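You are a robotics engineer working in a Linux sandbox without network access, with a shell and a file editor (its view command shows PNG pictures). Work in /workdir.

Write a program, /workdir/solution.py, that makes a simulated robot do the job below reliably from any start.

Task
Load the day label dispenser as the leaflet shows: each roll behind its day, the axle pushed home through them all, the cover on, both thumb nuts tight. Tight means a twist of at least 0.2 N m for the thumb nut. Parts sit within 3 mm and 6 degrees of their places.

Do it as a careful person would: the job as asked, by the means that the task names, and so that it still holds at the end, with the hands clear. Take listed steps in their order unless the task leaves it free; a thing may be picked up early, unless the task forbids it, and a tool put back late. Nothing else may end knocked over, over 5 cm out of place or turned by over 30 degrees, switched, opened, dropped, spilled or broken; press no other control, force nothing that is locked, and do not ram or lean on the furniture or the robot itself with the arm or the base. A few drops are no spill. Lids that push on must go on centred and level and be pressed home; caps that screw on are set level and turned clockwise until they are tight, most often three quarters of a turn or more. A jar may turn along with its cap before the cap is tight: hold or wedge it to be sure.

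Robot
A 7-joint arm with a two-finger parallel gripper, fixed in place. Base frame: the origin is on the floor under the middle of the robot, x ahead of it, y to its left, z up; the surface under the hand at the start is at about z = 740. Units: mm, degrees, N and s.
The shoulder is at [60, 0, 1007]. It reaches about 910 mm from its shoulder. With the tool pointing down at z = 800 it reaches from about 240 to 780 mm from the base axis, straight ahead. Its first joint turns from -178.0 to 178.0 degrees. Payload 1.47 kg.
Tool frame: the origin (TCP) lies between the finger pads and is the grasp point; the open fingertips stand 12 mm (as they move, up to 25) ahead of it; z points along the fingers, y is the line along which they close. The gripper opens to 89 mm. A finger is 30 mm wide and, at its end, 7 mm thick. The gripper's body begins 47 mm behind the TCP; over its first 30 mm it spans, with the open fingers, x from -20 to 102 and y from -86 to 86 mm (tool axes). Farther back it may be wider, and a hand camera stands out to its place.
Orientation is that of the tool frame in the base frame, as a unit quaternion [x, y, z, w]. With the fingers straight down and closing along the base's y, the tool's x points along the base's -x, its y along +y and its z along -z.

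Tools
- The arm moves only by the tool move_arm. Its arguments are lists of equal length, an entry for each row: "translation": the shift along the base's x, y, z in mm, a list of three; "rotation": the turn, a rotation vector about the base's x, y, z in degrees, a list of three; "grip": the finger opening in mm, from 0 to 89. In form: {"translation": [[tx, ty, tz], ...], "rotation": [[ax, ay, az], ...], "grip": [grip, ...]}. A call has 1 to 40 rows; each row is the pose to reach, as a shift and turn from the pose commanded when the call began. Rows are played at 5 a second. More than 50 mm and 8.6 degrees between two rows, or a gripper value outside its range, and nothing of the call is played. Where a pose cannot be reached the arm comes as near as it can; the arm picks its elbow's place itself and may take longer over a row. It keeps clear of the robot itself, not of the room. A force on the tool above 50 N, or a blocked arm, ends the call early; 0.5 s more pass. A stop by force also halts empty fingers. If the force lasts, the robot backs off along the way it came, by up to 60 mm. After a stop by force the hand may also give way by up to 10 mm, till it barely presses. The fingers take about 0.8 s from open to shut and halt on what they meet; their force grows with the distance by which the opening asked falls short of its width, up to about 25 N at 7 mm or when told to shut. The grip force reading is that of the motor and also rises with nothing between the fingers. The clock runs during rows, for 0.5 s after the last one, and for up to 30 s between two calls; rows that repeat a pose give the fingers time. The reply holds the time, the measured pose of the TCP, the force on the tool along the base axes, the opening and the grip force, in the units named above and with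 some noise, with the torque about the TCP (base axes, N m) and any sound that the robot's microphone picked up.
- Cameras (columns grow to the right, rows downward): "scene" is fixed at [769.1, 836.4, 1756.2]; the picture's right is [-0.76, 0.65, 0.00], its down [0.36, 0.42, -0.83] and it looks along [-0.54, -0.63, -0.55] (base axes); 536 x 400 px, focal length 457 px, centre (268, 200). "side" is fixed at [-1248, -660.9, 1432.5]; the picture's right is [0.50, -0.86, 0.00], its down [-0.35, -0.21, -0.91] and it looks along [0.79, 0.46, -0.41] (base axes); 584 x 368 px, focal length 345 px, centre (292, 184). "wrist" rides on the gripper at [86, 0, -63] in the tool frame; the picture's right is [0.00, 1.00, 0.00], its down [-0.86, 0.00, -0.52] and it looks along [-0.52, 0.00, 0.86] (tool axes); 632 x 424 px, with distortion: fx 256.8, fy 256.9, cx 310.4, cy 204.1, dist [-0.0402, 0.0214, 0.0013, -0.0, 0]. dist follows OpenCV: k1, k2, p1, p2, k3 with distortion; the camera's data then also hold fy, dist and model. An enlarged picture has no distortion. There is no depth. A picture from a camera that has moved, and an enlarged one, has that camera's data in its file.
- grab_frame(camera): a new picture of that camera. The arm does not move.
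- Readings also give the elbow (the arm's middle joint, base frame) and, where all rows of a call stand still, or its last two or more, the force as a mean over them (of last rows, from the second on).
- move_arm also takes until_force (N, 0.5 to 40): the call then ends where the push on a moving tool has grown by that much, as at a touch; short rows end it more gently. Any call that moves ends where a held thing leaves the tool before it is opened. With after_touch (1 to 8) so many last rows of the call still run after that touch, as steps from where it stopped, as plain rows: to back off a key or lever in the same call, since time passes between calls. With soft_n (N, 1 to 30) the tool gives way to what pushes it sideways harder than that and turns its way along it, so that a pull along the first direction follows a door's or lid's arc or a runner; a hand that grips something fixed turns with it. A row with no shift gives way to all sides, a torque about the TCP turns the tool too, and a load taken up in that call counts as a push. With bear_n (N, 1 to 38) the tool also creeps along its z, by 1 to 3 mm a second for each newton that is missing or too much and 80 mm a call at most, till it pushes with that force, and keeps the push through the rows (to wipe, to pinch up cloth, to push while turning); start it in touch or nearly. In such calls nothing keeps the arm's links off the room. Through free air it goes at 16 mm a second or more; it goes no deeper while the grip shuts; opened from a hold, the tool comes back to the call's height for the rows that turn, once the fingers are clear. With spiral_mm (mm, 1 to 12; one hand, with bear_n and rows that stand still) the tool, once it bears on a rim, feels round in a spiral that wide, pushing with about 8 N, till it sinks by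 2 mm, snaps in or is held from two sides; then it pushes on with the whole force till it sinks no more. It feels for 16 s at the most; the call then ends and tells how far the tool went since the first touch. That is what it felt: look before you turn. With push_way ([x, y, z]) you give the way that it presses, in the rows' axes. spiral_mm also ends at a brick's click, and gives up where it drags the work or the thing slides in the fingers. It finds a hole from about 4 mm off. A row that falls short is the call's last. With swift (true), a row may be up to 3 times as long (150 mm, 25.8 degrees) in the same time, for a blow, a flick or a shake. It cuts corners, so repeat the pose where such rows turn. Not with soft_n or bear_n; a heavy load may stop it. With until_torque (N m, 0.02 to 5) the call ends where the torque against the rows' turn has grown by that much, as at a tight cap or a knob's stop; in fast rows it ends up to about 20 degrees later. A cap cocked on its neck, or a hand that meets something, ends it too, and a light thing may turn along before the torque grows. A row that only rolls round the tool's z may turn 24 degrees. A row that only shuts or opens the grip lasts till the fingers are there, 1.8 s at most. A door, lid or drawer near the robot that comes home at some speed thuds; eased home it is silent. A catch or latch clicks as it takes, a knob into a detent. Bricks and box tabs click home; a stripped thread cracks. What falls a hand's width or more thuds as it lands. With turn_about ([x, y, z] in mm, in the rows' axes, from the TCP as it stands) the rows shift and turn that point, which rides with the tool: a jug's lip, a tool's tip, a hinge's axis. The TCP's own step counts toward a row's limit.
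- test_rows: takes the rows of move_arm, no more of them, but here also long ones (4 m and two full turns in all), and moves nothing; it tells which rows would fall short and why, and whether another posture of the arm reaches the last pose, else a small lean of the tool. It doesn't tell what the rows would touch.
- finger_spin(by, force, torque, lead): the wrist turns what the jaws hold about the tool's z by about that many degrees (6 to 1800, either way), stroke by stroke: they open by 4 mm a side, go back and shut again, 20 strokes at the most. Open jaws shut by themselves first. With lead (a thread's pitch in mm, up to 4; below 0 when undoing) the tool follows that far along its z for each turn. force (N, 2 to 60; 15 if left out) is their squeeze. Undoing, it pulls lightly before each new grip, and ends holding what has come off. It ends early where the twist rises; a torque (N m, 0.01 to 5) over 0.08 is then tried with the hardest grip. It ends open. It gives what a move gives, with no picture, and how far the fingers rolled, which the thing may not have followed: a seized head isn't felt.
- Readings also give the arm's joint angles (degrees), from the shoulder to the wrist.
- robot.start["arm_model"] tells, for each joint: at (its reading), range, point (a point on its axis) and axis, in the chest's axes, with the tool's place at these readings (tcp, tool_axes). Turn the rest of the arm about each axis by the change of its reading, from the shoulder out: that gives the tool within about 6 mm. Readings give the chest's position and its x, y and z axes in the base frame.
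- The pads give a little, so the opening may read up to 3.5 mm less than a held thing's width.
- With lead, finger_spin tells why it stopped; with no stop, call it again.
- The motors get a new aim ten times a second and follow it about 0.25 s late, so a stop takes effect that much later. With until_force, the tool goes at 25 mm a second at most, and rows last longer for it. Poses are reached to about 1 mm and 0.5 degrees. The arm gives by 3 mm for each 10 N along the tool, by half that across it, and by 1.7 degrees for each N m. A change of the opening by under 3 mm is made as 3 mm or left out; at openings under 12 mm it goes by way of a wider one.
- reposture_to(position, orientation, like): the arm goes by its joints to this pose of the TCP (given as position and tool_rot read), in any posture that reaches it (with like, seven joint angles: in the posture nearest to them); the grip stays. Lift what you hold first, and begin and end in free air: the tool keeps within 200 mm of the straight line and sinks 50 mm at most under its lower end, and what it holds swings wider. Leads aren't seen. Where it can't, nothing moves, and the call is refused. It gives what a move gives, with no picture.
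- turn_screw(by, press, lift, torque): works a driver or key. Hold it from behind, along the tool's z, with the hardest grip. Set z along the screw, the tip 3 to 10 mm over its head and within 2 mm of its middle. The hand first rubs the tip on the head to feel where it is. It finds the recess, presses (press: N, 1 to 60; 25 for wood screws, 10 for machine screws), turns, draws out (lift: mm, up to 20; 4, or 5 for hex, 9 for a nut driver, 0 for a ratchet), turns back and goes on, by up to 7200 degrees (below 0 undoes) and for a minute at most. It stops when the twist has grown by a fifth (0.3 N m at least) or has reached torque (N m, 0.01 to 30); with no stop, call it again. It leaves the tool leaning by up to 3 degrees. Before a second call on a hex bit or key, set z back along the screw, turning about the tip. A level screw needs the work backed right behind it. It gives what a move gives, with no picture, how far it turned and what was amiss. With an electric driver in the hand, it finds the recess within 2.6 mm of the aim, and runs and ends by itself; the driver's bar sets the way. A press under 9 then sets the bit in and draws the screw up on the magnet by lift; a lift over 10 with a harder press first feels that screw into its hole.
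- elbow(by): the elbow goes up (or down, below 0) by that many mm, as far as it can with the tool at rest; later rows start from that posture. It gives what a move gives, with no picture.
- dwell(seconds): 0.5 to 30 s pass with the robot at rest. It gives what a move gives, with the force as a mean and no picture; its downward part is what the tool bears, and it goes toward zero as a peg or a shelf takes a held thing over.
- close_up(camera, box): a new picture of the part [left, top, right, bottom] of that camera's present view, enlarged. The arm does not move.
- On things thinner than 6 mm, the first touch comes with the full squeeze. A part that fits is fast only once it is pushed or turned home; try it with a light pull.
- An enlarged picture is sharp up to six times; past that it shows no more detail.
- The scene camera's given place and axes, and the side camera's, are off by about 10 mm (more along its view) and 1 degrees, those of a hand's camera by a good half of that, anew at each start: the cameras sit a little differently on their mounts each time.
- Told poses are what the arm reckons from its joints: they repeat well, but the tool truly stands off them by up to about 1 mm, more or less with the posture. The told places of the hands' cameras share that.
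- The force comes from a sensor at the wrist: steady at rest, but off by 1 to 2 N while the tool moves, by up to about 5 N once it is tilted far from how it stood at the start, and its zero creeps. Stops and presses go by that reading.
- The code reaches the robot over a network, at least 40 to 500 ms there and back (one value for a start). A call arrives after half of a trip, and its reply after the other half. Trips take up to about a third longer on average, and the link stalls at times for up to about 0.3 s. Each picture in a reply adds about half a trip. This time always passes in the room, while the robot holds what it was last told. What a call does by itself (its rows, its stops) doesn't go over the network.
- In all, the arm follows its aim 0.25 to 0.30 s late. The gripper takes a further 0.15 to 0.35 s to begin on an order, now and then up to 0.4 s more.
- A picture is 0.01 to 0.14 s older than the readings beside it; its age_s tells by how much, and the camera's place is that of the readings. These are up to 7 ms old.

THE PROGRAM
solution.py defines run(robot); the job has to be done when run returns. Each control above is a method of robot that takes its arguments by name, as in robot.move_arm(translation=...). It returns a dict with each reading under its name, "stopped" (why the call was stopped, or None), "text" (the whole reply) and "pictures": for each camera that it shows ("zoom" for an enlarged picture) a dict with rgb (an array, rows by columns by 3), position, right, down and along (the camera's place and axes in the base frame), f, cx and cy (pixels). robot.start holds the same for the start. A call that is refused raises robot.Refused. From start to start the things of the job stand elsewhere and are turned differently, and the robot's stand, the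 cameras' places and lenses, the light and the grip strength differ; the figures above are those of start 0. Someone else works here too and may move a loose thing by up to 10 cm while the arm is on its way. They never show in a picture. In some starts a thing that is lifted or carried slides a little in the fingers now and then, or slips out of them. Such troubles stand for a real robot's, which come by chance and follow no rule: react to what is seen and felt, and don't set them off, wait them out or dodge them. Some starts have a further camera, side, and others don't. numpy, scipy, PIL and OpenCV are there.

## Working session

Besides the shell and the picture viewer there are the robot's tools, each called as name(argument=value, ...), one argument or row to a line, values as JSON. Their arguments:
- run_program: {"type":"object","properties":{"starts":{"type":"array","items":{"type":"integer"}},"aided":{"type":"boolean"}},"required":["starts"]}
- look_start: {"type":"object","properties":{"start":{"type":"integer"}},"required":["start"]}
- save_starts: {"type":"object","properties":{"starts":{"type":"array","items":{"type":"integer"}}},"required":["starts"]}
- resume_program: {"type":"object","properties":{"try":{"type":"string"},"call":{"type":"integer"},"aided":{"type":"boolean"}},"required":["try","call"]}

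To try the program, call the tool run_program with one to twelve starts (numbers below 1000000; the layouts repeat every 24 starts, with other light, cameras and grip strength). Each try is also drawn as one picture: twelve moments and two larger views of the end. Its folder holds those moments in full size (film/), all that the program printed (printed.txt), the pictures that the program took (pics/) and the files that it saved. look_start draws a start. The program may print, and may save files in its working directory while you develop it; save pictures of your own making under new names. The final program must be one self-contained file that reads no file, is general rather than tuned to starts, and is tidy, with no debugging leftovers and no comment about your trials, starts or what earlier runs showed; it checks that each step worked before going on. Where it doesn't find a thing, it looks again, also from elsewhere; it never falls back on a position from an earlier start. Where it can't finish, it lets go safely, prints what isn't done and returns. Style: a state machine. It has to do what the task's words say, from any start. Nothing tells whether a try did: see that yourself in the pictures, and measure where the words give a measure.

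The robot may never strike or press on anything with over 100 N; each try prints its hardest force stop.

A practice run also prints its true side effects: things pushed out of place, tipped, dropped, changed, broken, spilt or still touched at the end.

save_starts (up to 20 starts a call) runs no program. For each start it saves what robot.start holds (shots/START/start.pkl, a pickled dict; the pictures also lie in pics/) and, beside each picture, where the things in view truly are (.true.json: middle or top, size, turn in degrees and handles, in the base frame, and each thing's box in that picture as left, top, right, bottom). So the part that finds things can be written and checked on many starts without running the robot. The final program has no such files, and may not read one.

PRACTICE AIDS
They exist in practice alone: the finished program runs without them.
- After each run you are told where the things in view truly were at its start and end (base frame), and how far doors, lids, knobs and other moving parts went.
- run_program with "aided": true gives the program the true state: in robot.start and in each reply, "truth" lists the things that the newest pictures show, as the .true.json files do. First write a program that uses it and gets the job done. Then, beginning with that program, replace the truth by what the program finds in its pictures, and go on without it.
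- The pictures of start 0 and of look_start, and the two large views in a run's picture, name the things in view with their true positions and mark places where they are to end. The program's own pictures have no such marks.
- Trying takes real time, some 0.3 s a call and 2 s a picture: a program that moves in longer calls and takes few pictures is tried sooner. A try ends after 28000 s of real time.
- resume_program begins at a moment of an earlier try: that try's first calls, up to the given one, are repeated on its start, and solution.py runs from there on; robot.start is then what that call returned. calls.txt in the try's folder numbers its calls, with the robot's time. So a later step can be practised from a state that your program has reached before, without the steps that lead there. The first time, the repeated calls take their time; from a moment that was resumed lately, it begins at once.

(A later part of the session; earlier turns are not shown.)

```bash
cd /workdir && cat src/a_base.py src/b_view.py
```

```text
"""Loads the day label dispenser: seven rolls, the axle, the cover and two thumb nuts.

The day strip on the dispenser gives the dispenser's frame and calibrates the
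hand camera.  That frame has its origin on the table under the middle of the
axle, u along the axle toward MON, v toward the day strip and z up.  A state
machine then looks for each part, fits it, and checks it before going on.
Units: mm, degrees, N.
"""
from collections import namedtuple
from contextlib import suppress
from functools import lru_cache
from itertools import product

import cv2
import numpy as np
from scipy.ndimage import gaussian_filter1d, grey_dilation
from scipy.optimize import least_squares
from scipy.spatial.transform import Rotation

# The arm and its hand.
SHOULDER = np.array([60.0, 0.0, 1007.0])
ARM_SPAN = 641.0            # shoulder to wrist centre, with the elbow still a little bent
UPPER_ARM, FOREARM, WRIST_BACK, WRIST_SIDE = 298.0, 351.0, 247.0, 76.0
LENS = np.array([86.0, 0.0, -63.0])
LENS_ALONG = np.array([-0.517, 0.0, 0.856])
MOUNT_SPREAD = np.array([4.0, 4.0, 9.0, 0.6, 0.6, 0.6])     # how far the camera may sit from its told place
TABLE_NOMINAL = 740.0
OPEN = 89.0

# The dispenser, in its own frame.
DAYS = ('blue', 'yellow', 'red', 'brown', 'green', 'orange', 'black')
BAY_U = 93.0 - 31.0 * np.arange(7)
BASE_TOP = 20.0
LABEL_V, LABEL_Z, LABEL_HALF = 43.8, 20.4, (13.5, 9.7)
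WALL_IN, WALL_OUT, WALL_HALF, WALL_TOP = 110.0, 123.5, 30.0, 77.5
BORE_Z = 46.0
STUD_U, STUD_TOP = 117.0, 95.5
TRAY_TOP = 4.0
EASEL_FOOT, EASEL_SLOPE = -150.0, 0.675
AXLE_REST = np.array([0.0, 101.0, 17.0])

# The loose parts.
ROLL_R, ROLL_HALF, CORE_R = 26.0, 12.5, 12.5
AXLE_HALF, ROD_R, KNOB_R, KNOB_LENGTH = 131.0, 5.0, 11.0, 20.0
AXLE_DIP = 0.023             # the slope of the axle as it lies on its knob and its tip
COVER_HALF, COVER_Z = np.array([130.0, 28.0, 3.0]), 81.0
NUT_R, NUT_HALF, NUT_Z = 13.5, 8.0, 92.0

EX, EY, EZ = np.eye(3)


def unit(v):
    return v / np.linalg.norm(v, axis=-1, keepdims=True)


def wrap(angle):
    return (angle + 180.0) % 360.0 - 180.0


def turn(vector):
    """The matrix of a rotation vector in degrees."""
    return Rotation.from_rotvec(vector, degrees=True).as_matrix()


def turn_between(start, end):
    """The rotation vector, in degrees, that takes one orientation to another."""
    return Rotation.from_matrix(end @ start.T).as_rotvec(degrees=True)


def level(heading):
    """The horizontal unit vector with this heading."""
    return np.array([np.cos(np.radians(heading)), np.sin(np.radians(heading)), 0.0])


def heading_of(v):
    return float(np.degrees(np.arctan2(v[1], v[0])))


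def attitude(heading, lean=0.0, side=0.0):
    """A tool orientation: fingers down with the camera toward `heading`, then the
    fingers swung toward that heading by `lean` and to the left of it by `side`."""
    x = level(heading)
    y = np.cross(-EZ, x)
    return turn(lean * y) @ turn(side * x) @ np.column_stack([x, y, -EZ])


def split(R):
    """An orientation as the heading of the upright tool and the tilt that follows."""
    axis = np.cross(-EZ, R[:, 2])
    size = np.linalg.norm(axis)
    tilt = axis / max(size, 1e-9) * np.degrees(np.arctan2(size, -R[2, 2]))
    return heading_of((turn(-tilt) @ R)[:, 0]), tilt


def azimuth(p):
    return heading_of(p - SHOULDER)


def from_shoulder(p, R):
    """The way from the shoulder to the TCP in tool axes; poses may be stacked."""
    return np.moveaxis(np.einsum('...i,...ij->...j', p - SHOULDER, R), -1, 0)


def stretch(p, R):
    """How far the wrist centre is from the shoulder at this tool pose."""
    x, y, z = from_shoulder(p, R)
    return np.hypot(z - WRIST_BACK, np.hypot(x, y) - WRIST_SIDE)


def wrist_roll(p, R):
    """Roughly the last joint's angle: zero with the camera facing away from the shoulder."""
    x, y, _ = from_shoulder(p, R)
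    return np.degrees(np.arctan2(y, x))


def strain(p, R):
    """A cost for poses that fold the elbow tightly or straighten the wrist, where it may flip over."""
    x, y, z = from_shoulder(p, R)
    span = stretch(p, R)
    rise = np.arccos(np.clip((FOREARM ** 2 + span ** 2 - UPPER_ARM ** 2) / (2.0 * FOREARM * span), -1.0, 1.0))
    bend = np.degrees(np.arctan2(np.hypot(x, y) - WRIST_SIDE, z - WRIST_BACK) - rise)
    return 0.05 * np.maximum(300.0 - span, 0.0) + np.maximum(42.0 - bend, 0.0)


def in_reach(p, R, margin=0.0):
    x, y, _ = from_shoulder(p, R)
    span = stretch(p, R)
    return (span > 190.0) & (span < ARM_SPAN - margin) & (np.abs(wrist_roll(p, R)) < 155.0) & (np.hypot(x, y) > 150.0)


def lean_into_reach(p, R):
    """The orientation, tipped away from the shoulder as far as the reach demands."""
    axis = np.cross(level(azimuth(p)), EZ)
    for angle in np.arange(0.0, 70.0, 1.0):
        tipped = turn(angle * axis) @ R
        if stretch(p, tipped) <= ARM_SPAN:
            return tipped
    return R


def tip_ahead(opening):
    """How far the fingertips stand ahead of the TCP: they swing on 55 mm links."""
    return float(np.sqrt(55.0 ** 2 - (opening / 2.0 - 9.0) ** 2) - 29.9)


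class Frame:
    """A rigid placement: `out` takes its coordinates to the parent's, `into` back."""

    def __init__(self, origin, axes):
        self.origin, self.axes = np.asarray(origin, float), np.asarray(axes, float)

    def out(self, points):
        return np.asarray(points, float) @ self.axes.T + self.origin

    def into(self, points):
        return (np.asarray(points, float) - self.origin) @ self.axes

    def carry(self, inner):
        return Frame(self.out(inner.origin), self.axes @ inner.axes)

    def holding(self, other):
        return Frame(self.into(other.origin), self.axes.T @ other.axes)

    def inverse(self):
        return Frame(self.into(np.zeros(3)), self.axes.T)

    def moved(self, by):
        return Frame(self.origin + by, self.axes)

    def backed(self, distance):
        return self.moved(-distance * self.axes[:, 2])

    def spun(self, vector):
        """Turned about its own origin, by a rotation vector in its own axes."""
        return Frame(self.origin, self.axes @ turn(vector))

    @property
    def heading(self):
        return heading_of(self.axes[:, 0])


WORLD = Frame(np.zeros(3), np.eye(3))


def flat_frame(origin, heading):
    return Frame(origin, turn(heading * EZ))


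def axis_frame(origin, axis):
    """The frame with this first axis whose second axis is level."""
    x = unit(np.asarray(axis, float))
    y = unit(np.cross(EZ, x)) if abs(x[2]) < 0.999 else unit(EY - x * x[1])
    return Frame(origin, np.column_stack([x, y, np.cross(x, y)]))


class Trouble(Exception):
    """A step did not work out; the state machine decides what follows."""


class Hand:
    """The arm and gripper, driven by absolute poses."""

    def __init__(self, robot):
        self.robot = robot
        self.grip, self.stuck = OPEN, False
        self.model = robot.start['arm_model']
        self.chest = Frame(robot.start['chest position'], np.transpose(robot.start['chest axes']))
        self.note(robot.start)
        self.aim_p, self.aim_R = self.p, self.R

    def note(self, reply):
        self.reply = reply
        self.p = np.array(reply['position'], float)
        self.R = Rotation.from_quat(reply['tool_rot']).as_matrix()
        self.joints = np.array(reply['joint angles'], float)
        self.width = float(reply['grip_width'])
        self.force = np.array(reply.get('mean force', reply['force']), float)
        self.moment = np.array(reply['moment'], float)

    def resync(self, reply):
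        """Takes over a reply after which the arm's aim is no longer the last row."""
        self.note(reply)
        self.aim_p, self.aim_R = self.p, self.R

    @property
    def frame(self):
        return Frame(self.p, self.R)

    @property
    def squeezing(self):
        return self.width > self.grip + 2.5

    def play(self, poses, grip=None, **options):
        """Runs through the poses; tells whether it got to the last without a stop."""
        if grip is not None:
            self.grip = float(np.clip(grip, 0.0, OPEN))
        for first in range(0, len(poses), 40):
            part = poses[first:first + 40]
            reply = self.robot.move_arm(
                translation=[(p - self.aim_p).tolist() for p, _ in part],
                rotation=[turn_between(self.aim_R, R).tolist() for _, R in part],
                grip=[self.grip] * len(part), **options)
            if reply['stopped'] or 'out of reach' in reply['text']:
                start_p, start_R = self.aim_p, self.aim_R
                way, spin = part[-1][0] - start_p, turn_between(start_R, part[-1][1])
                self.resync(reply)
                if "row's line" in (reply['stopped'] or '') and way @ way > 0.01:
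                    share = (self.p - start_p) @ way / (way @ way)
                    self.aim_p, self.aim_R = start_p + share * way, turn(share * spin) @ start_R
                return False
            self.note(reply)
            self.aim_p, self.aim_R = part[-1]
        return True

    def line(self, p=None, R=None, step=30.0, rest=0, **options):
        """Goes straight to a pose, by `step` mm a row, and stays for `rest` rows."""
        p = self.aim_p if p is None else np.asarray(p, float)
        R = self.aim_R if R is None else R
        shift, spin = p - self.aim_p, turn_between(self.aim_R, R)
        n = int(np.ceil(max(np.linalg.norm(shift) / step, np.linalg.norm(spin) / min(7.0, step), 1)))
        parts = [(i + 1) / n for i in range(n)] + [1.0] * rest
        return self.play([(self.aim_p + k * shift, turn(k * spin) @ self.aim_R) for k in parts], **options)

    def shift(self, by, **options):
        return self.line(self.aim_p + by, **options)

    def swing(self, start, end, step, wound):
        """Poses from one to another around the shoulder; `wound` tells roughly how the wrist is rolled at both."""
        (p0, R0), (p1, R1) = start, end
        (h0, tilt0), (h1, tilt1) = split(R0), split(R1)
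        a0, da = azimuth(p0), wrap(azimuth(p1) - azimuth(p0))
        roll0, roll1 = wound + wrap(np.array([h0 - a0, h1 - a0 - da]) - wound)
        r0, r1 = (np.linalg.norm((p - SHOULDER)[:2]) for p in (p0, p1))
        length = np.linalg.norm([r1 - r0, np.radians(da) * max(r0, r1), p1[2] - p0[2]])
        angle = abs(roll1 - roll0 + da) + np.linalg.norm(tilt1 - tilt0)
        n = int(np.ceil(max(length / step, angle / 6.0, 1)))
        poses = []
        for k in np.arange(1, n) / n:
            p = SHOULDER + (r0 + k * (r1 - r0)) * level(a0 + k * da)
            p[2] = p0[2] + k * (p1[2] - p0[2])
            R = turn(tilt0 + k * (tilt1 - tilt0)) @ attitude(a0 + k * da + roll0 + k * (roll1 - roll0))
            poses.append((p, lean_into_reach(p, R)))
        return poses + [(p1, R1)]

    def route(self, p, R, height, step=40.0):
        """The way to a pose, no lower than `height` while it goes across: its rise, crossing and descent."""
        ends = [(self.aim_p, self.aim_R), (np.asarray(p, float), R)]
        above = [np.array([q[0], q[1], max(q[2], height)]) for q, _ in ends]
        stops = [ends[0]] + [(q, lean_into_reach(q, Q)) for q, (_, Q) in zip(above, ends)] + [ends[1]]
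        wound, legs = -self.joints[-1] * np.array([1.0, 1.0, 0.0, 0.0]), []
        for leg, (start, end) in enumerate(zip(stops, stops[1:])):
            poses = [start]
            for q, Q in self.swing(start, end, step, wound[leg:leg + 2]):
                q0, Q0 = poses[-1]
                spin = turn_between(Q0, Q)
                n = int(np.ceil(max(np.linalg.norm(spin) / 8.0, np.linalg.norm(q - q0) / 48.0, 1)))
                poses += [(q0 + (q - q0) * k / n, turn(spin * k / n) @ Q0) for k in range(1, n + 1)]
            legs.append(poses[1:])
        return legs

    def travel(self, legs, grip=None):
        if not self.play(sum(legs, []) + legs[-1][-1:] * 2, grip=grip):
            self.stuck = not self.reply['stopped']
            raise Trouble('the arm was stopped on its way: %s' % (self.reply['stopped'] or 'out of reach'))
        self.trim()

    def trim(self):
        """In free air: takes out what has crept in between the aim and the reading."""
        p, R = self.aim_p, self.aim_R
        if np.abs(self.p - p).max() > 1.2 or np.linalg.norm(turn_between(self.R, R)) > 0.45:
            self.aim_p, self.aim_R = self.p, self.R
            self.line(p, R, rest=1)

    def raise_elbow(self):
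        self.note(self.robot.elbow(by=300.0))

    def tool_at(self, joints):
        """The tool's pose for these joint angles."""
        tool = Frame(self.model['tcp'], np.transpose(self.model['tool_axes']))
        for k in reversed(range(len(joints))):
            point, axis = np.array(self.model['point'][k]), np.array(self.model['axis'][k])
            tool = Frame(point, turn((joints[k] - self.model['at'][k]) * axis)).carry(tool.moved(-point))
        return self.chest.carry(tool)

    @property
    def tangled(self):
        return self.stuck or abs(self.joints[2]) > 120.0 or abs(self.joints[4]) > 90.0 or self.joints[5] < -50.0

    def untangle(self):
        """Raises the arm by its joints and, high above the table, gives it its plain posture again."""
        self.stuck = False
        self.shift(max(TABLE_NOMINAL + 200.0 - self.p[2], 0.0) * EZ)
        raised = np.clip(self.joints, *(np.array(self.model['range']) + [25.0, -25.0]).T)
        raised[[1, 3]] = 15.0, 70.0
        for goal in (raised, np.array([azimuth(self.p), 15.0, 0.0, 70.0, 0.0, 80.0, 0.0])):
            hops = int(np.abs(goal - self.joints).max() / 25.0) + 1
            for joints in np.linspace(self.joints, goal, hops + 1)[1:]:
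                tool = self.tool_at(joints)
                with suppress(self.robot.Refused):
                    self.resync(self.robot.reposture_to(position=tool.origin.tolist(), like=joints.tolist(),
                                                        orientation=Rotation.from_matrix(tool.axes).as_quat().tolist()))

        self.line(grip=opening, rest=3)

    def feel(self):
        """The steady force on the tool."""
        self.line(rest=2)
        return self.force


class View:
    """An enlarged picture of the hand camera, with the camera's corrected place."""

    def __init__(self, picture, tool, opening, mount, within=WORLD, tint=None):
        self.rgb = picture['rgb']
        self.f = float(picture['f'])
        self.centre = np.array([picture['cx'], picture['cy']], float) - 0.5
        left, _, right = np.linalg.svd(np.column_stack([picture[k] for k in ('right', 'down', 'along')]))
        self.told = within.holding(Frame(picture['position'], left @ right))
        self.tool, self.opening = within.holding(tool), opening
        self.remount(mount)
        self.free = self.clear_of_fingers(1.2 if mount.origin.any() else 7.0)
        smooth = cv2.GaussianBlur(self.rgb.astype(np.float32), (0, 0), 0.8)
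        self.white = white_of(smooth, self.free) if tint is None else tint
        self.colour = (smooth / self.white).astype(np.float32)
        self.hue, self.sat, self.val = cv2.split(cv2.cvtColor(self.colour, cv2.COLOR_RGB2HSV))

    def remount(self, mount):
        self.camera = self.told.carry(mount)

    def project(self, points, camera=None):
        q = (camera or self.camera).into(points)
        return q[..., :2] / np.maximum(q[..., 2:], 1.0) * self.f + self.centre

    def rays(self, pixels):
        q = (np.asarray(pixels, float) - self.centre) / self.f
        return unit(np.concatenate([q, np.ones_like(q[..., :1])], -1) @ self.camera.axes.T)

    def on_level(self, pixels, z):
        """Where the pixels' rays meet the level plane at height z."""
        rays = self.rays(pixels)
        return self.camera.origin + rays * (z - self.camera.origin[2]) / np.minimum(rays[..., 2:], -1e-3)

    def scale_at(self, point):
        """Pixels to the millimetre at a point."""
        return self.f / max(self.camera.into(point)[2], 1.0)

    def outline(self, points):
        """The mask of the convex outline of a set of points."""
        mask = np.zeros(self.rgb.shape[:2], np.uint8)
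        pixels = np.clip(self.project(points), -4000, 4000)
        cv2.fillConvexPoly(mask, cv2.convexHull(np.round(pixels * 4).astype(np.int32)), 1, shift=2)
        return mask.astype(bool)

    def clear_of_fingers(self, margin):
        tip, inner = tip_ahead(self.opening), self.opening / 2.0
        blocks = [((-20, 20), (-52, 52), (-75, -47))]
        for s in (-1, 1):
            blocks.append(((-15, 15), (s * inner, s * (inner + 7)), (tip - 42, tip)))
            blocks.append(((-8, 8), (s * inner, s * (inner + 13)), (tip - 42, tip - 8)))
            blocks.append(((-15, 15), (s * min(inner - 2, 14), s * (inner + 42)), (tip - 80, tip - 56)))
            blocks.append(((-15, 15), (s * (inner - 3), s * (inner + 24)), (tip - 58, tip - 38)))
        free = np.ones(self.rgb.shape[:2], bool)
        for spans in blocks:
            free &= ~self.outline(self.tool.out(corners(*[(min(a) - margin, max(a) + margin) for a in spans])))
        return free

    def sample(self, image, pixels):
        """The image at the pixels (rows by columns by 2); NaN where it does not show the scene."""
        pixels = np.clip(pixels, -10, 5000).astype(np.float32)
        x, y = pixels[..., 0], pixels[..., 1]
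        values = cv2.remap(image.astype(np.float32), x, y, cv2.INTER_LINEAR)
        seen = cv2.remap(self.free.astype(np.float32), x, y, cv2.INTER_LINEAR) > 0.99
        values[~seen] = np.nan
        return values

    def hued(self, middle, width):
        return bell(wrap(self.hue - middle), 0.0, width)

    def plan(self, image, frame, us, vs, z):
        """The image as laid flat on the plane z of a frame; rows follow vs, columns us."""
        u, v = np.meshgrid(us, vs)
        return self.sample(image, self.project(frame.out(np.dstack([u, v, np.full_like(u, z)]))))


def corners(xs, ys, zs):
    return np.array([(x, y, z) for x in xs for y in ys for z in zs], float)


def bell(x, middle, width):
    return np.exp(-0.5 * ((x - middle) / width) ** 2)


def ramp(x, low, high):
    return np.clip((x - low) / (high - low), 0.0, 1.0)


def white_of(rgb, free):
    """The colour of a picture's bright neutral surfaces, which is mostly the table's."""
    top, low = rgb.max(2), rgb.min(2)
    plain = free & (top - low < 0.22 * top) & (top < 253)
    if plain.sum() < 500:
        return np.full(3, 230.0)
    plain &= top >= np.percentile(top[plain], 60)
    return np.median(rgb[plain], axis=0)


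HUES = {'blue': (220, 16), 'yellow': (55, 10), 'red': (358, 9), 'green': (135, 18), 'orange': (27, 9)}


def label_maps(view):
    """How much each pixel looks like each of the brightly coloured day labels."""
    return {name: view.hued(*hue) * ramp(view.sat, 0.1, 0.3) for name, hue in HUES.items()}


def find_strip(view, centre, half, headings, res):
    """Searches around `centre` for the row of day labels: (score, the dispenser's frame)."""
    ground = flat_frame(centre, 0.0)
    steps = np.arange(-half, half + res / 2, res)
    size = max(3, int(14 / res) | 1)
    maps = {}
    for name, image in label_maps(view).items():
        flat = np.nan_to_num(view.plan(image, ground, steps, steps, BASE_TOP))
        maps[name] = np.log(cv2.blur(flat, (size, size)) + 0.03)
    best = (-np.inf, None)
    for heading in headings:
        total = 0.0
        for name, image in maps.items():
            dx, dy, _ = BAY_U[DAYS.index(name)] * level(heading) / res
            total = total + cv2.warpAffine(image, np.array([[1, 0, -dx], [0, 1, -dy]]), image.shape[::-1],
                                           borderValue=np.log(0.03))
        total = cv2.GaussianBlur(total, (0, 0), 2.5 / res)
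        row, col = np.unravel_index(total.argmax(), total.shape)
        if total[row, col] > best[0]:
            origin = ground.out([steps[col], steps[row], 0.0]) - LABEL_V * level(heading + 90)
            best = (total[row, col], flat_frame(origin, heading))
    return float(np.exp(best[0] / len(maps))), best[1]


def steps_along(profiles, offsets, span):
    """For each row of profiles, where it rises most steeply and by how much."""
    slope = np.nan_to_num(profiles[:, 2 * span:] - profiles[:, :-2 * span], nan=-1e3)
    peak = np.clip(slope.argmax(1), 1, slope.shape[1] - 2)
    rows = np.arange(len(slope))
    before, at, after = (slope[rows, peak + k] for k in (-1, 0, 1))
    fine = np.clip(0.5 * (after - before) / np.maximum(2 * at - before - after, 1e-6), -1, 1)
    inside = (at >= before) & (at >= after) & (np.minimum(before, after) > -1e3)
    return offsets[peak + span] + fine * (offsets[1] - offsets[0]), np.where(inside, at, 0.0)


def sightings(view, frame, points, normals, found, good):
    """Packs what a view shows of the labels: their points and normals, the pixel normals and the pixels found."""
    good = good & ~behind_walls(frame.into(view.camera.origin), points)
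    pixels = view.project(frame.out(found))
    tangent = unit(view.project(frame.out(found + np.cross(EZ, normals))) - pixels)
    across = tangent[:, ::-1] * [1, -1] / view.scale_at(frame.out([0, LABEL_V, BASE_TOP]))
    return points[good], normals[good], across[good], pixels[good]


def label_middles(view, frame, reach):
    """Measures the middles of the brightly coloured labels."""
    points, found, good = [], [], []
    us, vs = (np.arange(-half - reach, half + reach, 0.5) for half in LABEL_HALF)
    for name, image in label_maps(view).items():
        middle = np.array([BAY_U[DAYS.index(name)], LABEL_V, LABEL_Z])
        flat = np.nan_to_num(view.plan(image, frame, middle[0] + us, middle[1] + vs, LABEL_Z))
        flat = cv2.GaussianBlur(cv2.blur(flat, (55, 39), borderType=cv2.BORDER_CONSTANT), (0, 0), 4.0)
        row, col = np.unravel_index(flat.argmax(), flat.shape)
        points += [middle] * 2
        found += [middle + [us[col], vs[row], 0.0]] * 2
        good += [flat[row, col] > 0.25] * 2
    return sightings(view, frame, np.array(points), np.tile([EX, EY], (len(HUES), 1)), np.array(found), np.array(good))


def label_edges(view, frame, reach):
    """Measures the borders of all labels."""
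    points, normals = [], []
    for u in BAY_U:
        for s in (-1, 1):
            for k in np.linspace(-0.75, 0.75, 5):
                points += [(u + s * LABEL_HALF[0], LABEL_V + k * LABEL_HALF[1], LABEL_Z),
                           (u + k * LABEL_HALF[0], LABEL_V + s * LABEL_HALF[1], LABEL_Z)]
                normals += [s * EX, s * EY]
    points, normals = np.array(points), np.array(normals)
    offsets = np.arange(-reach - 0.6, reach + 0.65, 0.1)
    darkest = cv2.GaussianBlur(view.rgb.min(2).astype(np.float32), (0, 0), 0.7)
    profiles = view.sample(darkest, view.project(frame.out(points[:, None] + offsets[:, None] * normals[:, None])))
    offset, strength = steps_along(profiles, offsets, 5)
    good = (strength > 18) & np.isfinite(profiles).all(1)
    return sightings(view, frame, points, normals, points + offset[:, None] * normals, good)


def behind_walls(eye, points, margin=4.0):
    """Which of the points (dispenser frame) an end wall hides from the eye."""
    k = np.linspace(0.03, 0.6, 40)[:, None, None]
    u, v, z = np.abs(points + k * (eye - points)).transpose(2, 0, 1)
    return ((u > WALL_IN - margin) & (u < WALL_OUT + margin) & (v < WALL_HALF + margin)
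            & (z < WALL_TOP + margin)).any(0)


def calibrate(views, guesses):
    """Fits the camera's mount and the dispenser's frame to the label borders in all views.

    Also gives the share of the borders found, and how far any one view had to be shifted.
    """
    start = guesses[0]

    def unpack(x):
        return (Frame(x[:3], turn(x[3:6])), flat_frame(start.origin + x[6:9], start.heading + x[9]),
                x[11:].reshape(-1, 3))

    def misfit(x):
        mount, frame, wobble = unpack(x)
        parts = []
        for view, (points, normals, across, pixels), off in zip(views, edges, wobble):
            seen = view.project(frame.out(points + x[10] * normals) + off, view.told.carry(mount))
            parts.append(((seen - pixels) * across).sum(1))
        return np.concatenate(parts)

    def beliefs(x):
        return np.concatenate([x[:6] / MOUNT_SPREAD, [start.origin[2] + x[8] - TABLE_NOMINAL, x[10] / 0.2], x[11:] / shake])

    x = np.zeros(11 + 3 * len(views))
    for measure, reach, noise, shake in ((label_middles, 20.0, 1.0, 0.3), (label_edges, 2.2, 0.4, 0.7),
                                         (label_edges, 1.2, 0.25, 0.3), (label_edges, 1.0, 0.2, 0.2)):
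        edges = [measure(view, guess, reach) for view, guess in zip(views, guesses)]
        root = 1.0
        for _ in range(4):
            x = least_squares(lambda x: np.append(root * misfit(x) / noise, beliefs(x)), x, x_scale='jac', max_nfev=6).x
            root = 1.0 / np.hypot(1.0, misfit(x) / noise)
        mount, frame, wobble = unpack(x)
        for view in views:
            view.remount(mount)
        guesses = [frame.moved(off) for off in wobble]
    gaps = np.abs(misfit(x))
    return mount, frame, float(np.sum(gaps < 0.3)) / (20 * len(DAYS) * len(views)), float(np.abs(wobble).max())


class Eye:
    """The hand camera."""

    def __init__(self, robot, hand):
        self.robot, self.hand = robot, hand
        self.mount, self.within, self.tint = WORLD, WORLD, None
        picture = robot.start['pictures']['wrist']
        self.size = np.array(picture['rgb'].shape[1::-1], float)
        self.f, self.centre = picture['f'], np.array([picture['cx'], picture['cy']])
        self.in_tool = hand.frame.holding(View(picture, hand.frame, hand.width, self.mount).told)

    def look(self, points=None):
        """A picture, enlarged to the given points if there are any."""
        low, high = np.zeros(2), self.size
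        if points is not None:
            q = self.hand.frame.carry(self.in_tool).carry(self.mount).into(self.within.out(points))
            q = q[:, :2] / np.maximum(q[:, 2:], 1.0)
            pixels = np.clip(q * (1 - 0.02 * np.minimum((q ** 2).sum(1), 1.5))[:, None] * self.f + self.centre, 0, self.size)
            part = np.clip((np.ptp(pixels, axis=0) / self.size).max(), 1 / 6.0, 1.0)
            low = np.clip((pixels.min(0) + pixels.max(0) - part * self.size) / 2, 0, (1 - part) * self.size)
            high = low + part * self.size
        reply = self.robot.close_up(camera='wrist', box=[int(k) for k in (*low, *high)])
        return View(reply['pictures']['zoom'], self.hand.frame, self.hand.width, self.mount, self.within, self.tint)


def viewpoint(target, distance, R, off_axis=0.0):
    """The TCP that shows the target at this distance, `off_axis` degrees clear of the picture's middle."""
    return target - R @ (LENS + distance * turn(off_axis * EY) @ LENS_ALONG)
```

```bash
cd /workdir && cat src/c_room.py src/e_grips.py src/f_run.py src/m.py; sed -n 1,260p src/e_job.py
```

```text
def outside(excess):
    """The signed distance to a box, from how far a point lies beyond it along each axis."""
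    return np.sqrt(sum(np.maximum(k, 0.0) ** 2 for k in excess)) + np.minimum(np.maximum.reduce(excess), 0.0)


def block(us, vs, zs):
    return lambda points: outside([np.abs(points[..., k] - (low + high) / 2) - (high - low) / 2
                                   for k, (low, high) in enumerate((us, vs, zs))])


def easel(foot):
    """The room behind the dispenser that is left to the leaflet, which leans back from v = foot."""
    def distance(points):
        u, v, z = np.moveaxis(points, -1, 0)
        return np.max([(v + EASEL_SLOPE * z - foot) / np.hypot(1.0, EASEL_SLOPE), z - 275.0, -470.0 - u], axis=0)
    return distance


FIXTURES = [block((-122.5, 122.5), (-36, 56), (0, BASE_TOP)),
            block((-WALL_IN, WALL_IN), (-22.5, 22.5), (0, 36)),
            block((WALL_IN, WALL_OUT), (-WALL_HALF, WALL_HALF), (0, WALL_TOP)),
            block((-WALL_OUT, -WALL_IN), (-WALL_HALF, WALL_HALF), (0, WALL_TOP)),
            *[block((u - 5, u + 5), (-5, 5), (0, STUD_TOP)) for u in (STUD_U, -STUD_U)],
            block((-400, -179), (-86, 65), (0, TRAY_TOP)),                       # the rolls' tray
            *[block((-396, -183), (v - 2, v + 2), (0, 14)) for v in (-73, -30, 12, 56)],
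            block((-75, 75), (-107, -91), (0, 5)),                              # the cover's rest
            *[block((u - 5, u + 5), (-136, -66), (0, 12)) for u in (-80, 80)],
            block((-75, 75), (93, 109), (0, 5)),                                # the axle's rest
            *[block((u - 6, u + 6), (89, 113), (0, 22)) for u in (-80, 80)],
            lambda points: points[..., 2] + 0.5]


def ground_under(point):
    """The height of the fitted cover, the dispenser's base, the tray or the table under a point."""
    u, v, z = point
    if z > COVER_Z and abs(u) < COVER_HALF[0] and abs(v) < COVER_HALF[1]:
        return COVER_Z + COVER_HALF[2]
    if abs(u) < WALL_IN and -36 < v < 56:
        return BASE_TOP
    return TRAY_TOP if -400 < u < -179 and -86 < v < 65 else 0.0


def skin(xs, ys, zs, gap):
    """Points over the surface of a box."""
    spans = [np.linspace(a, b, int(np.ceil(abs(b - a) / gap)) + 1) for a, b in (xs, ys, zs)]
    grid = np.stack(np.meshgrid(*spans, indexing='ij'), -1)
    inner = np.zeros(grid.shape[:3], bool)
    inner[1:-1, 1:-1, 1:-1] = True
    return grid[~inner]


HAND_BODY = np.vstack([skin((-20, 20), (-50, 50), (-77, -47), 8), skin((-30, 30), (-52, 52), (-110, -77), 12),
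                       skin((-52, 42), (-45, 45), (-150, -90), 14), skin((-45, 45), (-58, 45), (-290, -150), 22),
                       skin((24, 104), (-18, 18), (-84, -47), 8), skin((35, 80), (-8, 8), (-120, -78), 12),
                       skin((-54, -30), (-24, 24), (-90, -78), 8)])


def finger_points(opening):
    tip, inner = tip_ahead(opening), opening / 2.0
    finger = [skin((-15, 15), (inner, inner + 7), (tip - 42, tip), 4)]
    for up, out in ((8, 12), (18, 14), (30, 18), (42, 23), (54, 28), (62, 37), (70, 45), (85, 42)):
        knuckle = 0.1 * (OPEN - opening) * ramp(up, 42.0, 62.0)
        finger.append(skin((-8, 8), (inner + 7, inner + out + knuckle), (tip - up, tip - up), 6))
    finger = np.vstack(finger)
    return np.vstack([finger, finger * [1, -1, 1]])


@lru_cache(maxsize=64)
def hand_points(opening):
    """Points over the gripper and wrist, in the tool frame."""
    return np.vstack([finger_points(opening), HAND_BODY])


def clearance(points, obstacles):
    """How far points of the dispenser frame stay from the obstacles."""
    return min(float(distance(points).min()) for distance in obstacles)


WIDTH = {'roll': 2 * ROLL_R, 'axle': 2 * ROD_R, 'cover': 2 * COVER_HALF[1], 'nut': 2 * NUT_R}
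SLACK = {'roll': 12.0, 'axle': 14.0, 'cover': 8.0, 'nut': 12.0}
NUT_UPRIGHT = axis_frame(np.zeros(3), EZ).inverse()

Grip = namedtuple('Grip', 'cost tool width')       # the tool's pose in the part's frame, and the part's width there


def pinch(x, bottom, heading, lean, width):
    """The tool with its fingertips over x and their lowest corner at the height `bottom`."""
    tips = Frame([x, 0.0, bottom + 15.0 * abs(np.sin(np.radians(lean)))], attitude(heading, lean))
    return tips.backed(tip_ahead(width))


def nut_pinch(heading, lean):
    """A grip on an upright nut; a leaning one has a corner of the pads at the nut's axis."""
    ahead = 12.0 * np.clip(lean / 35.0, -1.0, 1.0) * np.cos(np.radians(lean))
    return flat_frame(np.zeros(3), heading).carry(pinch(ahead, 3.0 - NUT_HALF, 0.0, lean, WIDTH['nut']))


def skewed(tool, angle):
    """A grip across the cover, turned about one long edge so that the other finger reaches deeper."""
    edge = np.sign(angle) * COVER_HALF[1] * EY + COVER_HALF[2] * EZ
    return Frame(edge, turn(angle * EX)).carry(tool.moved(-edge))


def in_sight(tool, point):
    return unit(tool.into(point) - LENS) @ LENS_ALONG > np.cos(np.radians(36.0))


@lru_cache(maxsize=None)
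def grips(kind):
    """The ways to hold a part for putting it in its place."""
    width = WIDTH[kind]
    if kind == 'roll':
        return [Grip(0.5 * abs(x) + heading / 60.0, pinch(x, -14.0, heading, lean, width), width) for heading in (0, 180)
                for lean in (0, 8, 16, 24, 32, 45, -8, -16, -24, -32, -45) for x in (0, 2, -2, 4, -4, 7, -7)]
    if kind == 'axle':
        return rod_grips(-72, (0, -8, 8, -16, -21, 22), (6.0,))
    if kind == 'cover':
        return edge_grips(range(-75, 76, 15), (0, 7, 14, 21, 28, 35, -7, -14))
    return [Grip(0.0, NUT_UPRIGHT.carry(nut_pinch(0.0, lean)), width) for lean in range(-45, 61, 5)]


@lru_cache(maxsize=None)
def spare_grips(kind):
    """The ways to hold a part for getting it out of an awkward pose."""
    if kind == 'roll':
        thickness = 2 * ROLL_HALF
        by_faces = [Grip(15.0 + abs(across) - depth, pinch(0.0, -depth, 90, 0, thickness).moved(across * EY), thickness)
                    for depth in (8.0, -2.0) for across in (0.0, 9.0, -9.0)]
        return by_faces + rim_grips((-ROLL_HALF, ROLL_HALF), range(-90, 91, 15), (13.0, 9.0, 5.0), (0, 8, -8), WIDTH[kind])
    if kind == 'nut':
        return rim_grips((-2.5, NUT_HALF), range(-180, 180, 15), (7.0, 4.0, 2.5, 1.0), (0, 5, -5, 10, -10), WIDTH[kind])
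    if kind == 'axle':
        return rod_grips(-24, range(-72, 97, 24), (6.0, 3.0))
    return grips(kind) + edge_grips([side * x for side in (1, -1) for x in range(110, 139, 3)], (0, 14, 28, -14))


def rod_grips(best, offsets, depths):
    return [Grip(0.2 * abs(offset) + heading / 30.0 + 5.0 * (depths[0] - depth),
                 pinch(best + offset, -depth, heading, lean, 2 * ROD_R), 2 * ROD_R)
            for heading, lean, offset, depth in product((0, 180), (*range(0, 57, 8), -8, -16, -24), offsets, depths)
            if best + offset - 0.4 * abs(lean) > KNOB_LENGTH - AXLE_HALF + 17.5]


def edge_grips(offsets, leans):
    """Grips across the cover, best near its middle, with much of the pads on it and the camera seeing one end."""
    edge = np.outer(np.arange(-COVER_HALF[0], COVER_HALF[0]), EX) + EZ
    ways = []
    for side, x, lean, bottom in product((1, -1), offsets, leans, (-7.0, -1.8)):
        tool = pinch(x * side, bottom, 90 - 90 * side, lean, WIDTH['cover'])
        across, _, depth = tool.into(edge).T
        covered = np.sum((np.abs(across) < 15.0) & (depth < tip_ahead(WIDTH['cover'])))
        cost = 0.25 * abs(x) + 3.0 * max(18.0 - covered, 0.0) + 60.0 * (not in_sight(tool, side * COVER_HALF * EX))
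        if covered > 5:
            ways += [Grip(cost + 6.0 * abs(skew), skewed(tool, skew), WIDTH['cover']) for skew in (0, 8, -8, 16, -16)]
    return ways


def rim_grips(span, leans, depths, offsets, width):
    """Grips across a round part from any side, whose pads cover enough of its rim's span."""
    middle, line = np.mean(span) * EX, np.linspace(*span, 20) - np.mean(span)
    ways = []
    for R in (attitude(0.0, lean) for lean in leans):
        for depth in depths:
            for offset in offsets:
                covered = np.mean((np.abs(line * R[0, 0] - offset) < 14.0) & (line * R[0, 2] < depth - 1.0))
                if covered > 0.45:
                    tool = Frame(middle + offset * R[:, 0], R).backed(tip_ahead(width) - depth)
                    ways.append(Grip(60.0 * (1.0 - covered) + 0.5 * abs(offset) + 2.0 * (depths[0] - depth), tool, width))
    return ways


def knob_grips():
    """The ways to hold the axle's knob that keep the fingers off the wall when it is home."""
    width = 2 * KNOB_R
    return [Grip(0.0, pinch(KNOB_LENGTH - AXLE_HALF - 19.5, -12.0, heading, lean * (1 - heading / 90), width), width)
            for heading in (0, 180) for lean in (0, 10, 20, 30)]


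def alike(kind):
    """The turns that leave a part looking the same, as (costs, matrices)."""
    if kind == 'cover':
        return np.array([0.0, 60.0]), np.array([np.eye(3), turn(180.0 * EZ)])
    spins = turn(np.outer(np.arange(-180.0, 180.0, 5.0), EX))
    if kind != 'roll':
        return np.zeros(len(spins)), spins
    return np.repeat([0.0, 60.0], len(spins)), np.vstack([spins, turn(180.0 * EZ) @ spins])


class Spot:
    """A pose at which a part is taken or left, with the ways in and out and what stands around it."""

    def __init__(self, room, kind, pose, obstacles, ways, approach=0.0):
        self.room, self.pose, self.ways, self.approach = room, pose, ways, approach
        self.obstacles = [distance for distance in obstacles if distance(pose.origin[None])[0] < 420.0]
        self.slack = SLACK[kind]
        self.costs, turns = alike(kind)
        self.axes = pose.axes @ turns
        self.tools, self.best = lru_cache(None)(self.tools), lru_cache(None)(self.best)

    def tools(self, grip):
        """The tool poses within reach that give this grip here, the most upright first: costs, places, orientations."""
        p, R = self.pose.origin + self.axes @ grip.tool.origin, self.axes @ grip.tool.axes
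        tilt = np.degrees(np.arccos(np.clip(-R[:, 2, 2], -1.0, 1.0)))
        axes = self.room.axes @ R
        good = (tilt < 62.0) & in_reach(self.room.out(p - self.approach * R[:, :, 2]), axes, 1.0)
        for way in [np.zeros(3)] + self.ways:
            good &= in_reach(self.room.out(p + way), axes, 1.0)
        cramped = np.maximum(300.0 - stretch(self.room.out(p), axes), 0.0)
        cost = self.costs + tilt + 0.03 * np.abs(wrist_roll(self.room.out(p), axes)) + 0.05 * cramped
        order = [i for i in np.argsort(cost) if good[i]]
        return cost[order], p[order], R[order]

    def least(self, grip):
        return self.tools(grip)[0].min(initial=np.inf)

    def best(self, grip):
        """The best tool pose for this grip, with tight room counted against it: (cost, pose)."""
        costs, p, R = self.tools(grip)
        points = np.vstack([hand_points(grip.width + self.slack), finger_points(grip.width)])
        few = p[:, None] + np.einsum('nij,mj->nmi', R, points[::23])
        roomy = np.all([distance(few).min(1) > 0.3 for distance in self.obstacles], axis=0)
        best = (np.inf, None)
        for i in np.flatnonzero(roomy)[:12]:
            if costs[i] >= best[0]:
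                break
            tool = Frame(p[i], R[i])
            gap = clearance(tool.out(points), self.obstacles)
            if gap > 0.3:
                passed = [tool.moved(k * self.ways[0]) for k in (0.25, 0.5)]
                passed += [tool.backed(k * self.approach) for k in (0.5, 1.0)]
                gap = min(gap, clearance(np.vstack([pose.out(points) for pose in passed]), self.obstacles))
            if gap > 0.3:
                best = min(best, (costs[i] + 4.0 * max(0.0, 3.5 - gap) ** 2, tool), key=lambda option: option[0])
        return best


def resembles(kind, grip, other):
    """Whether two grips would run into the same things."""
    if kind in ('axle', 'cover'):
        return abs(grip.tool.origin[0] - other.tool.origin[0]) < 25.0
    return np.abs(grip.tool.axes - other.tool.axes).max() < 0.05


def plan_grip(choices, take, leave):
    """The best grip that works at both spots: (grip, tool where the part is taken, tool where it is left)."""
    best = (400.0, None)
    for grip in sorted(choices, key=lambda grip: grip.cost + take.least(grip) + leave.least(grip)):
        if grip.cost + take.least(grip) + leave.least(grip) >= best[0]:
            break
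        take_cost, take_tool = take.best(grip)
        if grip.cost + take_cost + leave.least(grip) < best[0]:
            leave_cost, leave_tool = leave.best(grip)
            if grip.cost + take_cost + leave_cost < best[0]:
                best = (grip.cost + take_cost + leave_cost, (grip, take_tool, leave_tool))
    return best[1]


def run(robot):
    job, state = Job(robot), 'locate'
    while state != 'done':
        try:
            state = getattr(job, state)()
        except (Trouble, robot.Refused, ValueError, cv2.error) as trouble:
            state = job.setback(trouble, 'recover') if state != 'give_up' else 'done'
def run(robot):
    J, state = make(robot); robot = J.robot; troubles = 0
    while state != 'done':
        STATE[0] = TAG[0] = state
        robot.verbose = state not in ('locate', 'calibrate', 'survey', 'check', 'inspect')
        if state in ('take', 'push_axle', 'tighten', 'survey'): checkpoint(J, state)
        print('STATE', state, J.part, 't=%.0f' % robot.t)
        try:
            last, state = state, getattr(J, state)()
            if last == 'calibrate' and robot.truth:
                T = truth_frame(robot.truth)
                print('frame', T.into(J.frame.origin), wrap(J.frame.heading - T.heading))
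        except (Trouble, robot.Refused) as e:
            troubles += 1
            print('TROUBLE', state, J.part, e); say('T%d' % robot.n, state, str(e)[:70])
            peek(J, '')
            if troubles >= MAXT: break
            state = J.setback(e, 'recover') if state != 'give_up' else 'done'
        except Exception:
            print(traceback.format_exc()); say(traceback.format_exc()[-300:]); break
    say('end', state, 'calls', robot.n, 't', robot.t, [str(p) for p in J.parts if not p.done])
    print('END', state, 'calls', robot.n, 't', robot.t, [str(p) for p in J.parts if not p.done])
    peek(J, '')
    final(J)
MAXT = 12


SEAT_AXLE = axis_frame([AXLE_HALF - KNOB_LENGTH - WALL_OUT, 0.0, BORE_Z], EX)
AXLE_AT_BORE = -WALL_OUT - AXLE_HALF       # the axle's middle when its tip is at the wall
AXLE_BORNE = -96.0                         # from here on the dispenser bears it without the hand
NUT_START_Z, THREAD_PITCH = 98.0, 1.0
WAIT = {'roll': 84.0, 'axle': 40.0, 'cover': 26.0, 'nut': 18.0}        # how high over its place a part is lined up
LIFT, APPROACH = 60.0, 55.0
SNUG, TIGHT = 0.1, 0.2                     # N m: a nut that has reached the cover, and one that is tight

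# Where the camera looks when it surveys the table, and where a part may be set aside to be gripped anew.
STATIONS = [(-280, 40), (-50, 170), (30, -70), (-300, 230), (170, 170), (-430, -30), (190, -60), (-80, 320)]
STANDS = {
    'roll': [axis_frame([u, v, 30.0], EX) for u in (-210, -250, -290, -330, -370) for v in (35, -51)]
    + [axis_frame([u, v, ROLL_R], EX) for u in (-140, -80, -200, -20) for v in (120, 170, 230)],
    'axle': [axis_frame([u, v, 8.0], level(heading) - AXLE_DIP * EZ) for u in (-60, -140, 0) for v in (170, 220)
             for heading in (0, 180, 30, 150, -30, -150, 60, 120, -60, -120)],
    'cover': [flat_frame([0.0, -101.0, 15.0], 0.0)] + [flat_frame([u, 180.0, 3.0], 0.0) for u in (-60, 0)],
    'nut': [axis_frame([u, v, NUT_HALF], EZ) for u in (-150, -90, -210) for v in (160, 220)],
}
HALFWAY = {     # poses on the way to a stand, for a part that cannot get there in one grip
    'roll': [axis_frame([u, v, ROLL_HALF], EZ) for u in (-200, -140, -260, -80) for v in (150, 210)],
    'nut': [axis_frame([u, v, NUT_R + 3.0], side * EX) for u in (-200, -130, -270) for v in (150, 210) for side in (1, -1)],
}
# How far a part may be from where it was seen: mm along and degrees about u, v and z.
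LOOSE = {'roll': (8, 8, 1, 1, 1, 8), 'axle': (8, 8, 1, 0.01, 0.1, 3),
         'cover': (10, 10, 2, 1, 5, 3), 'nut': (8, 8, 1, 0.5, 0.5, 8)}
# The score in an overview that earns a closer look, and the share of its outline that must then be found.
LIKELY = {'roll': 0.65, 'axle': 0.3, 'cover': 0.45, 'nut': 0.6}
SURE = {'roll': 0.65, 'axle': 0.75, 'cover': 0.8, 'nut': 0.7}
# For a part in its place: the distance and slant of the look, and how far it may be off.
SEATED = {'roll': (200.0, 0.0, (5, 5, 1, 0.1, 2, 6)), 'axle': (190.0, 0.35, (10, 2.5, 1, 0.01, 0.1, 0.1)),
          'cover': (260.0, 0.0, (6, 6, 0.5, 1, 1, 2)), 'nut': (190.0, 0.6, (1, 1, 7, 0.1, 0.1, 0.1))}
# The state that mends a part which does not sit right.
REDO = {'roll': 'take', 'axle': 'push_axle', 'cover': 'take', 'nut': 'tighten'}
MOST_SETBACKS = 10


def ring(radius, count=6, first=0.0):
    return [radius * level(first + 360.0 * k / count) for k in range(count)]


def lattice(gap):
    """Level shifts that cover a disc evenly, the nearest first."""
    return [np.zeros(3)] + ring(gap) + ring(np.sqrt(3.0) * gap, first=30.0) + ring(2.0 * gap)


def in_bore(pose):
    """Whether the axle at this pose has its tip inside the dispenser."""
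    u, v, z = pose.out(AXLE_HALF * EX)
    return pose.axes[0, 0] > 0.97 and -WALL_OUT - 8.0 < u < WALL_OUT + 15.0 and np.hypot(v, z - BORE_Z) < 20.0


def sure(part, pose):
    """The share of its outline that proves a part found; of a loose axle, some of the rod must show too."""
    return SURE[part.kind] + 0.2 * (part.kind == 'axle' and not in_bore(pose))


class Job:
    """The state machine: each state is a method that returns the next state's name.

    locate -> calibrate -> choose, which then leads through, for each part in turn,
        survey (-> search) -> take (-> set_aside, drag) -> fit_roll | fit_axle -> push_axle
        | fit_cover | fit_nut -> tighten, and check; then inspect -> finish.
    A Trouble in any state leads to recover, or after too many of them to give_up.
    """

    def __init__(self, robot):
        self.robot = robot
        self.hand = Hand(robot)
        self.eye = Eye(robot, self.hand)
        self.frame = None
        self.axle = Part('axle', 'axle', SEAT_AXLE)
        self.cover = Part('cover', 'cover', flat_frame(COVER_Z * EZ, 0.0))
        rolls = [Part('roll', day, axis_frame([u, 0.0, BORE_Z], EX)) for day, u in zip(DAYS, BAY_U)]
        nuts = [Part('nut', end, axis_frame([u, 0.0, NUT_Z], EZ)) for end, u in (('MON', STUD_U), ('SUN', -STUD_U))]
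        self.parts = rolls + [self.axle, self.cover] + nuts
        self.part = None        # the part that is being fitted
        self.grip = None        # the way in which the hand takes it
        self.held = None        # its pose in the tool frame while the hand holds it
        self.source = None      # the pose in which the hand took it
        self.target = None      # the pose in which the hand is to leave it
        self.stand = None       # where it is to be set aside, if it cannot go straight to its place
        self.traces = []        # what the last survey showed that might be the part
        self.inspected = False
        self.setbacks = {}

    # Moving, in the dispenser's frame.

    @property
    def tool(self):
        return self.frame.holding(self.hand.frame)

    @property
    def aim(self):
        return self.frame.holding(Frame(self.hand.aim_p, self.hand.aim_R))

    def reaches(self, tool, margin=0.0):
        pose = self.frame.carry(tool)
        return in_reach(pose.origin, pose.axes, margin)

    def others(self, but):
        """Distance functions for all parts whose places are known."""
        return [part.distance for part in self.parts if part.pose is not None and part is not but]

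    def obstacles(self, but=None):
        """The fixtures, the parts and the leaflet, which stands behind the cover and the part at hand."""
        foot = EASEL_FOOT
        for part, room in ((self.cover, 26.0), (self.part, 4.0)):
            if part is not None and part.pose is not None:
                foot = min(foot, (part.pose.out(part.points) @ (EY + EASEL_SLOPE * EZ)).min() - room)
        return FIXTURES + [easel(foot)] + self.others(but)

    def to(self, tool, **options):
        """Goes straight to a tool pose; tells whether it got there."""
        pose = self.frame.carry(tool)
        arrived = self.hand.line(pose.origin, pose.axes, **options)
        self.check_hold()
        return arrived

    def move(self, tool, **options):
        """Goes straight to a tool pose where nothing should be in the way."""
        if not self.to(tool, **options):
            raise Trouble('the hand was stopped: %s' % (self.hand.reply['stopped'] or 'out of reach'))

    def touch(self, tool, force, step):
        """Goes toward a tool pose until something firm is in the way; gives the distance left."""
        for _ in range(4):
            start = self.aim.origin
            if self.to(tool, step=step, until_force=force):
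                return 0.0
            if np.linalg.norm(self.aim.origin - start) < 2.0:
                break
            step = min(step, 1.0)
        return float(np.linalg.norm(tool.origin - self.aim.origin))

    def go(self, tool, grip=None, lowest=140.0):
        """Travels to a tool pose, just high enough for the hand and what it holds to pass over everything."""
        if self.hand.tangled and self.held is None:
            self.hand.untangle()
        pose = self.frame.carry(tool)
        points = hand_points(max(self.hand.width, grip or 0.0))[::4]
        if self.held is not None:
            points = np.vstack([points, self.held.out(self.part.skin)])
        obstacles = self.obstacles(self.part if self.held is not None else None)
        for height in lowest + np.arange(0.0, 150.0, 25.0):
            legs = self.hand.route(pose.origin, pose.axes, self.frame.origin[2] + height)
            swept = np.vstack([Frame(p, R).out(points) for p, R in legs[0][-1:] + legs[1]])
            if clearance(self.frame.into(swept), obstacles) > 16.0:
                break
        self.hand.travel(legs, grip)
        self.check_hold()

    def check_hold(self):
        if self.held is not None and not self.hand.squeezing:
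            raise Trouble('the %s has left the fingers' % self.part)

    def vantage(self, target, distance, sight=-EZ, heading=None, off_axis=12.0):
        """A safe tool pose that shows the target, as nearly along `sight` as can be."""
        outward = azimuth(self.frame.out(target)) - self.frame.heading
        sight = unit(np.asarray(sight, float))
        wanted, weight = (self.tool.heading, 0.08) if heading is None else (heading, 0.5)
        options = []
        for roll in range(-135, 136, 15):
            for lean in range(-10, 61, 10):
                for side in (-20, -10, 0, 10, 20):
                    R = attitude(outward + roll, lean, side)
                    tool = Frame(viewpoint(target, distance, R, off_axis), R)
                    if self.reaches(tool, 3.0):
                        pose = self.frame.carry(tool)
                        off = np.degrees(np.arccos(np.clip(unit(target - tool.out(LENS)) @ sight, -1, 1)))
                        options.append((off + weight * abs(wrap(outward + roll - wanted)) + 0.2 * abs(side)
                                        + strain(pose.origin, pose.axes), tool))
        for _, tool in sorted(options, key=lambda option: option[0]):
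            if tool.origin[2] > 105.0 and clearance(tool.out(hand_points(OPEN)), self.obstacles()) > 25.0:
                return tool
        raise Trouble('no place from which to look')

    # Looking at parts.

    def view_of(self, part, pose, margin):
        """A picture enlarged to where the part should be."""
        return self.eye.look(part.around(pose, margin))

    def measure(self, part, guess, view, spread, axes=np.eye(3), pivot=None, sides=3):
        """Fits the part to the view: (pose, share of its outline found)."""
        return fit_outline(part, guess, [view], spread, FIXTURES + self.others(part), axes, pivot, sides)

    def plausible(self, part, guess, view):
        """Whether the part could lie at the guess and be seen there."""
        point = part.focus(guess)[None]
        return (clearance(point, FIXTURES[:4] + self.others(part)) > 0.0 and (point[0, 2] < COVER_Z or self.cover.done)
                and not hidden(point, view.camera.origin, self.others(part))[0])

    def confirm(self, part, guess):
        """Enlarges a likely place in an overview: the part's pose if it is there, and not just drawn on the leaflet."""
        point = part.focus(guess)
        on_leaflet = point[1] < EASEL_FOOT and part is not self.cover
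        if on_leaflet or any(np.linalg.norm(point - p) < 15.0 for p in part.missed_at):
            return None
        pose, share = self.measure(part, guess, self.view_of(part, guess, 15.0), LOOSE[part.kind])
        nested = any(part.lies_at(pose, nest, 12.0, 15.0) for nest in self.nests(part))
        clear = nested or clearance(pose.out(part.skin), FIXTURES[:4]) > -6.0
        return pose if share > sure(part, pose) + 0.05 and clear else None

    def examine(self, part, guess):
        """Views a place from three sides: the pose of the part if it lies there, in whatever way."""
        views, box = [], part.around(guess, 25.0)
        for side in ring(0.55, 3):
            self.go(self.vantage(box.mean(0), 160.0 + 0.6 * np.ptp(box, axis=0).max(), side - EZ), OPEN)
            views.append(self.eye.look(box))
        self.hand.raise_elbow()
        pose, share = fit_anyhow(part, guess, views, FIXTURES + self.others(part))
        clear = clearance(pose.origin[None], FIXTURES[-1:] + self.others(part)) > 0.0
        return pose if share > sure(part, pose) - 0.1 and clear else None

    def follow_traces(self, part):
        """Examines the likeliest places that the last survey showed, until the part is at one of them."""
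        places = []
        for _, guess in sorted(self.traces, key=lambda trace: -trace[0]):
            if len(places) < 5 and all(np.linalg.norm(part.focus(guess) - place) > 35.0 for place in places):
                places.append(part.focus(guess))
                pose = self.examine(part, guess)
                if pose is not None:
                    return pose
        raise Trouble('the %s was not found' % part)

    def nests(self, part):
        """The poses in which the part may rest in the dispenser, its own place first."""
        if part.kind == 'axle':
            return [part.seat.moved(-back * EX) for back in range(0, 106, 15)]
        return [part.seat] + [other.seat for other in self.parts
                              if other.kind == part.kind and other is not part and not other.done]

    def seated(self, part):
        """Looks at the part's place, from other sides if need be; tells whether it sits right."""
        distance, slant, spread = SEATED[part.kind]
        part.lost_at, part.pose = part.seat.origin, None
        for across in (0.0, 0.45, -0.45):
            self.go(self.vantage(part.focus(part.seat), distance, (slant, across, -1.0)))
            pose, share = self.measure(part, part.seat, self.view_of(part, part.seat, 12.0), spread)
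            if share > SURE[part.kind] - 0.1:
                part.pose = pose
                if part.lies_at(pose, part.seat, 2.0 if part.kind == 'nut' else 3.0):
                    return True
        if part.pose is None:
            raise Trouble('the %s is not seen in its place' % part)
        return False

    def look_before_taking(self, part):
        """Measures the part from close above; a roll or nut keeps its known height if the picture allows that."""
        view = self.view_of(part, part.pose, 12.0)
        spread = np.array(LOOSE[part.kind], float)
        pose, share = self.measure(part, part.pose, view, spread + 8.0 * np.eye(6)[2])
        if share < SURE[part.kind]:
            part.missed_at.append(part.focus(part.pose))
            raise Trouble('the %s is no longer where it was' % part)
        drop = pose.origin[2] - part.pose.origin[2]
        if part.kind in ('roll', 'nut') and abs(drop) < 6.0:
            ray = pose.origin - view.camera.origin
```

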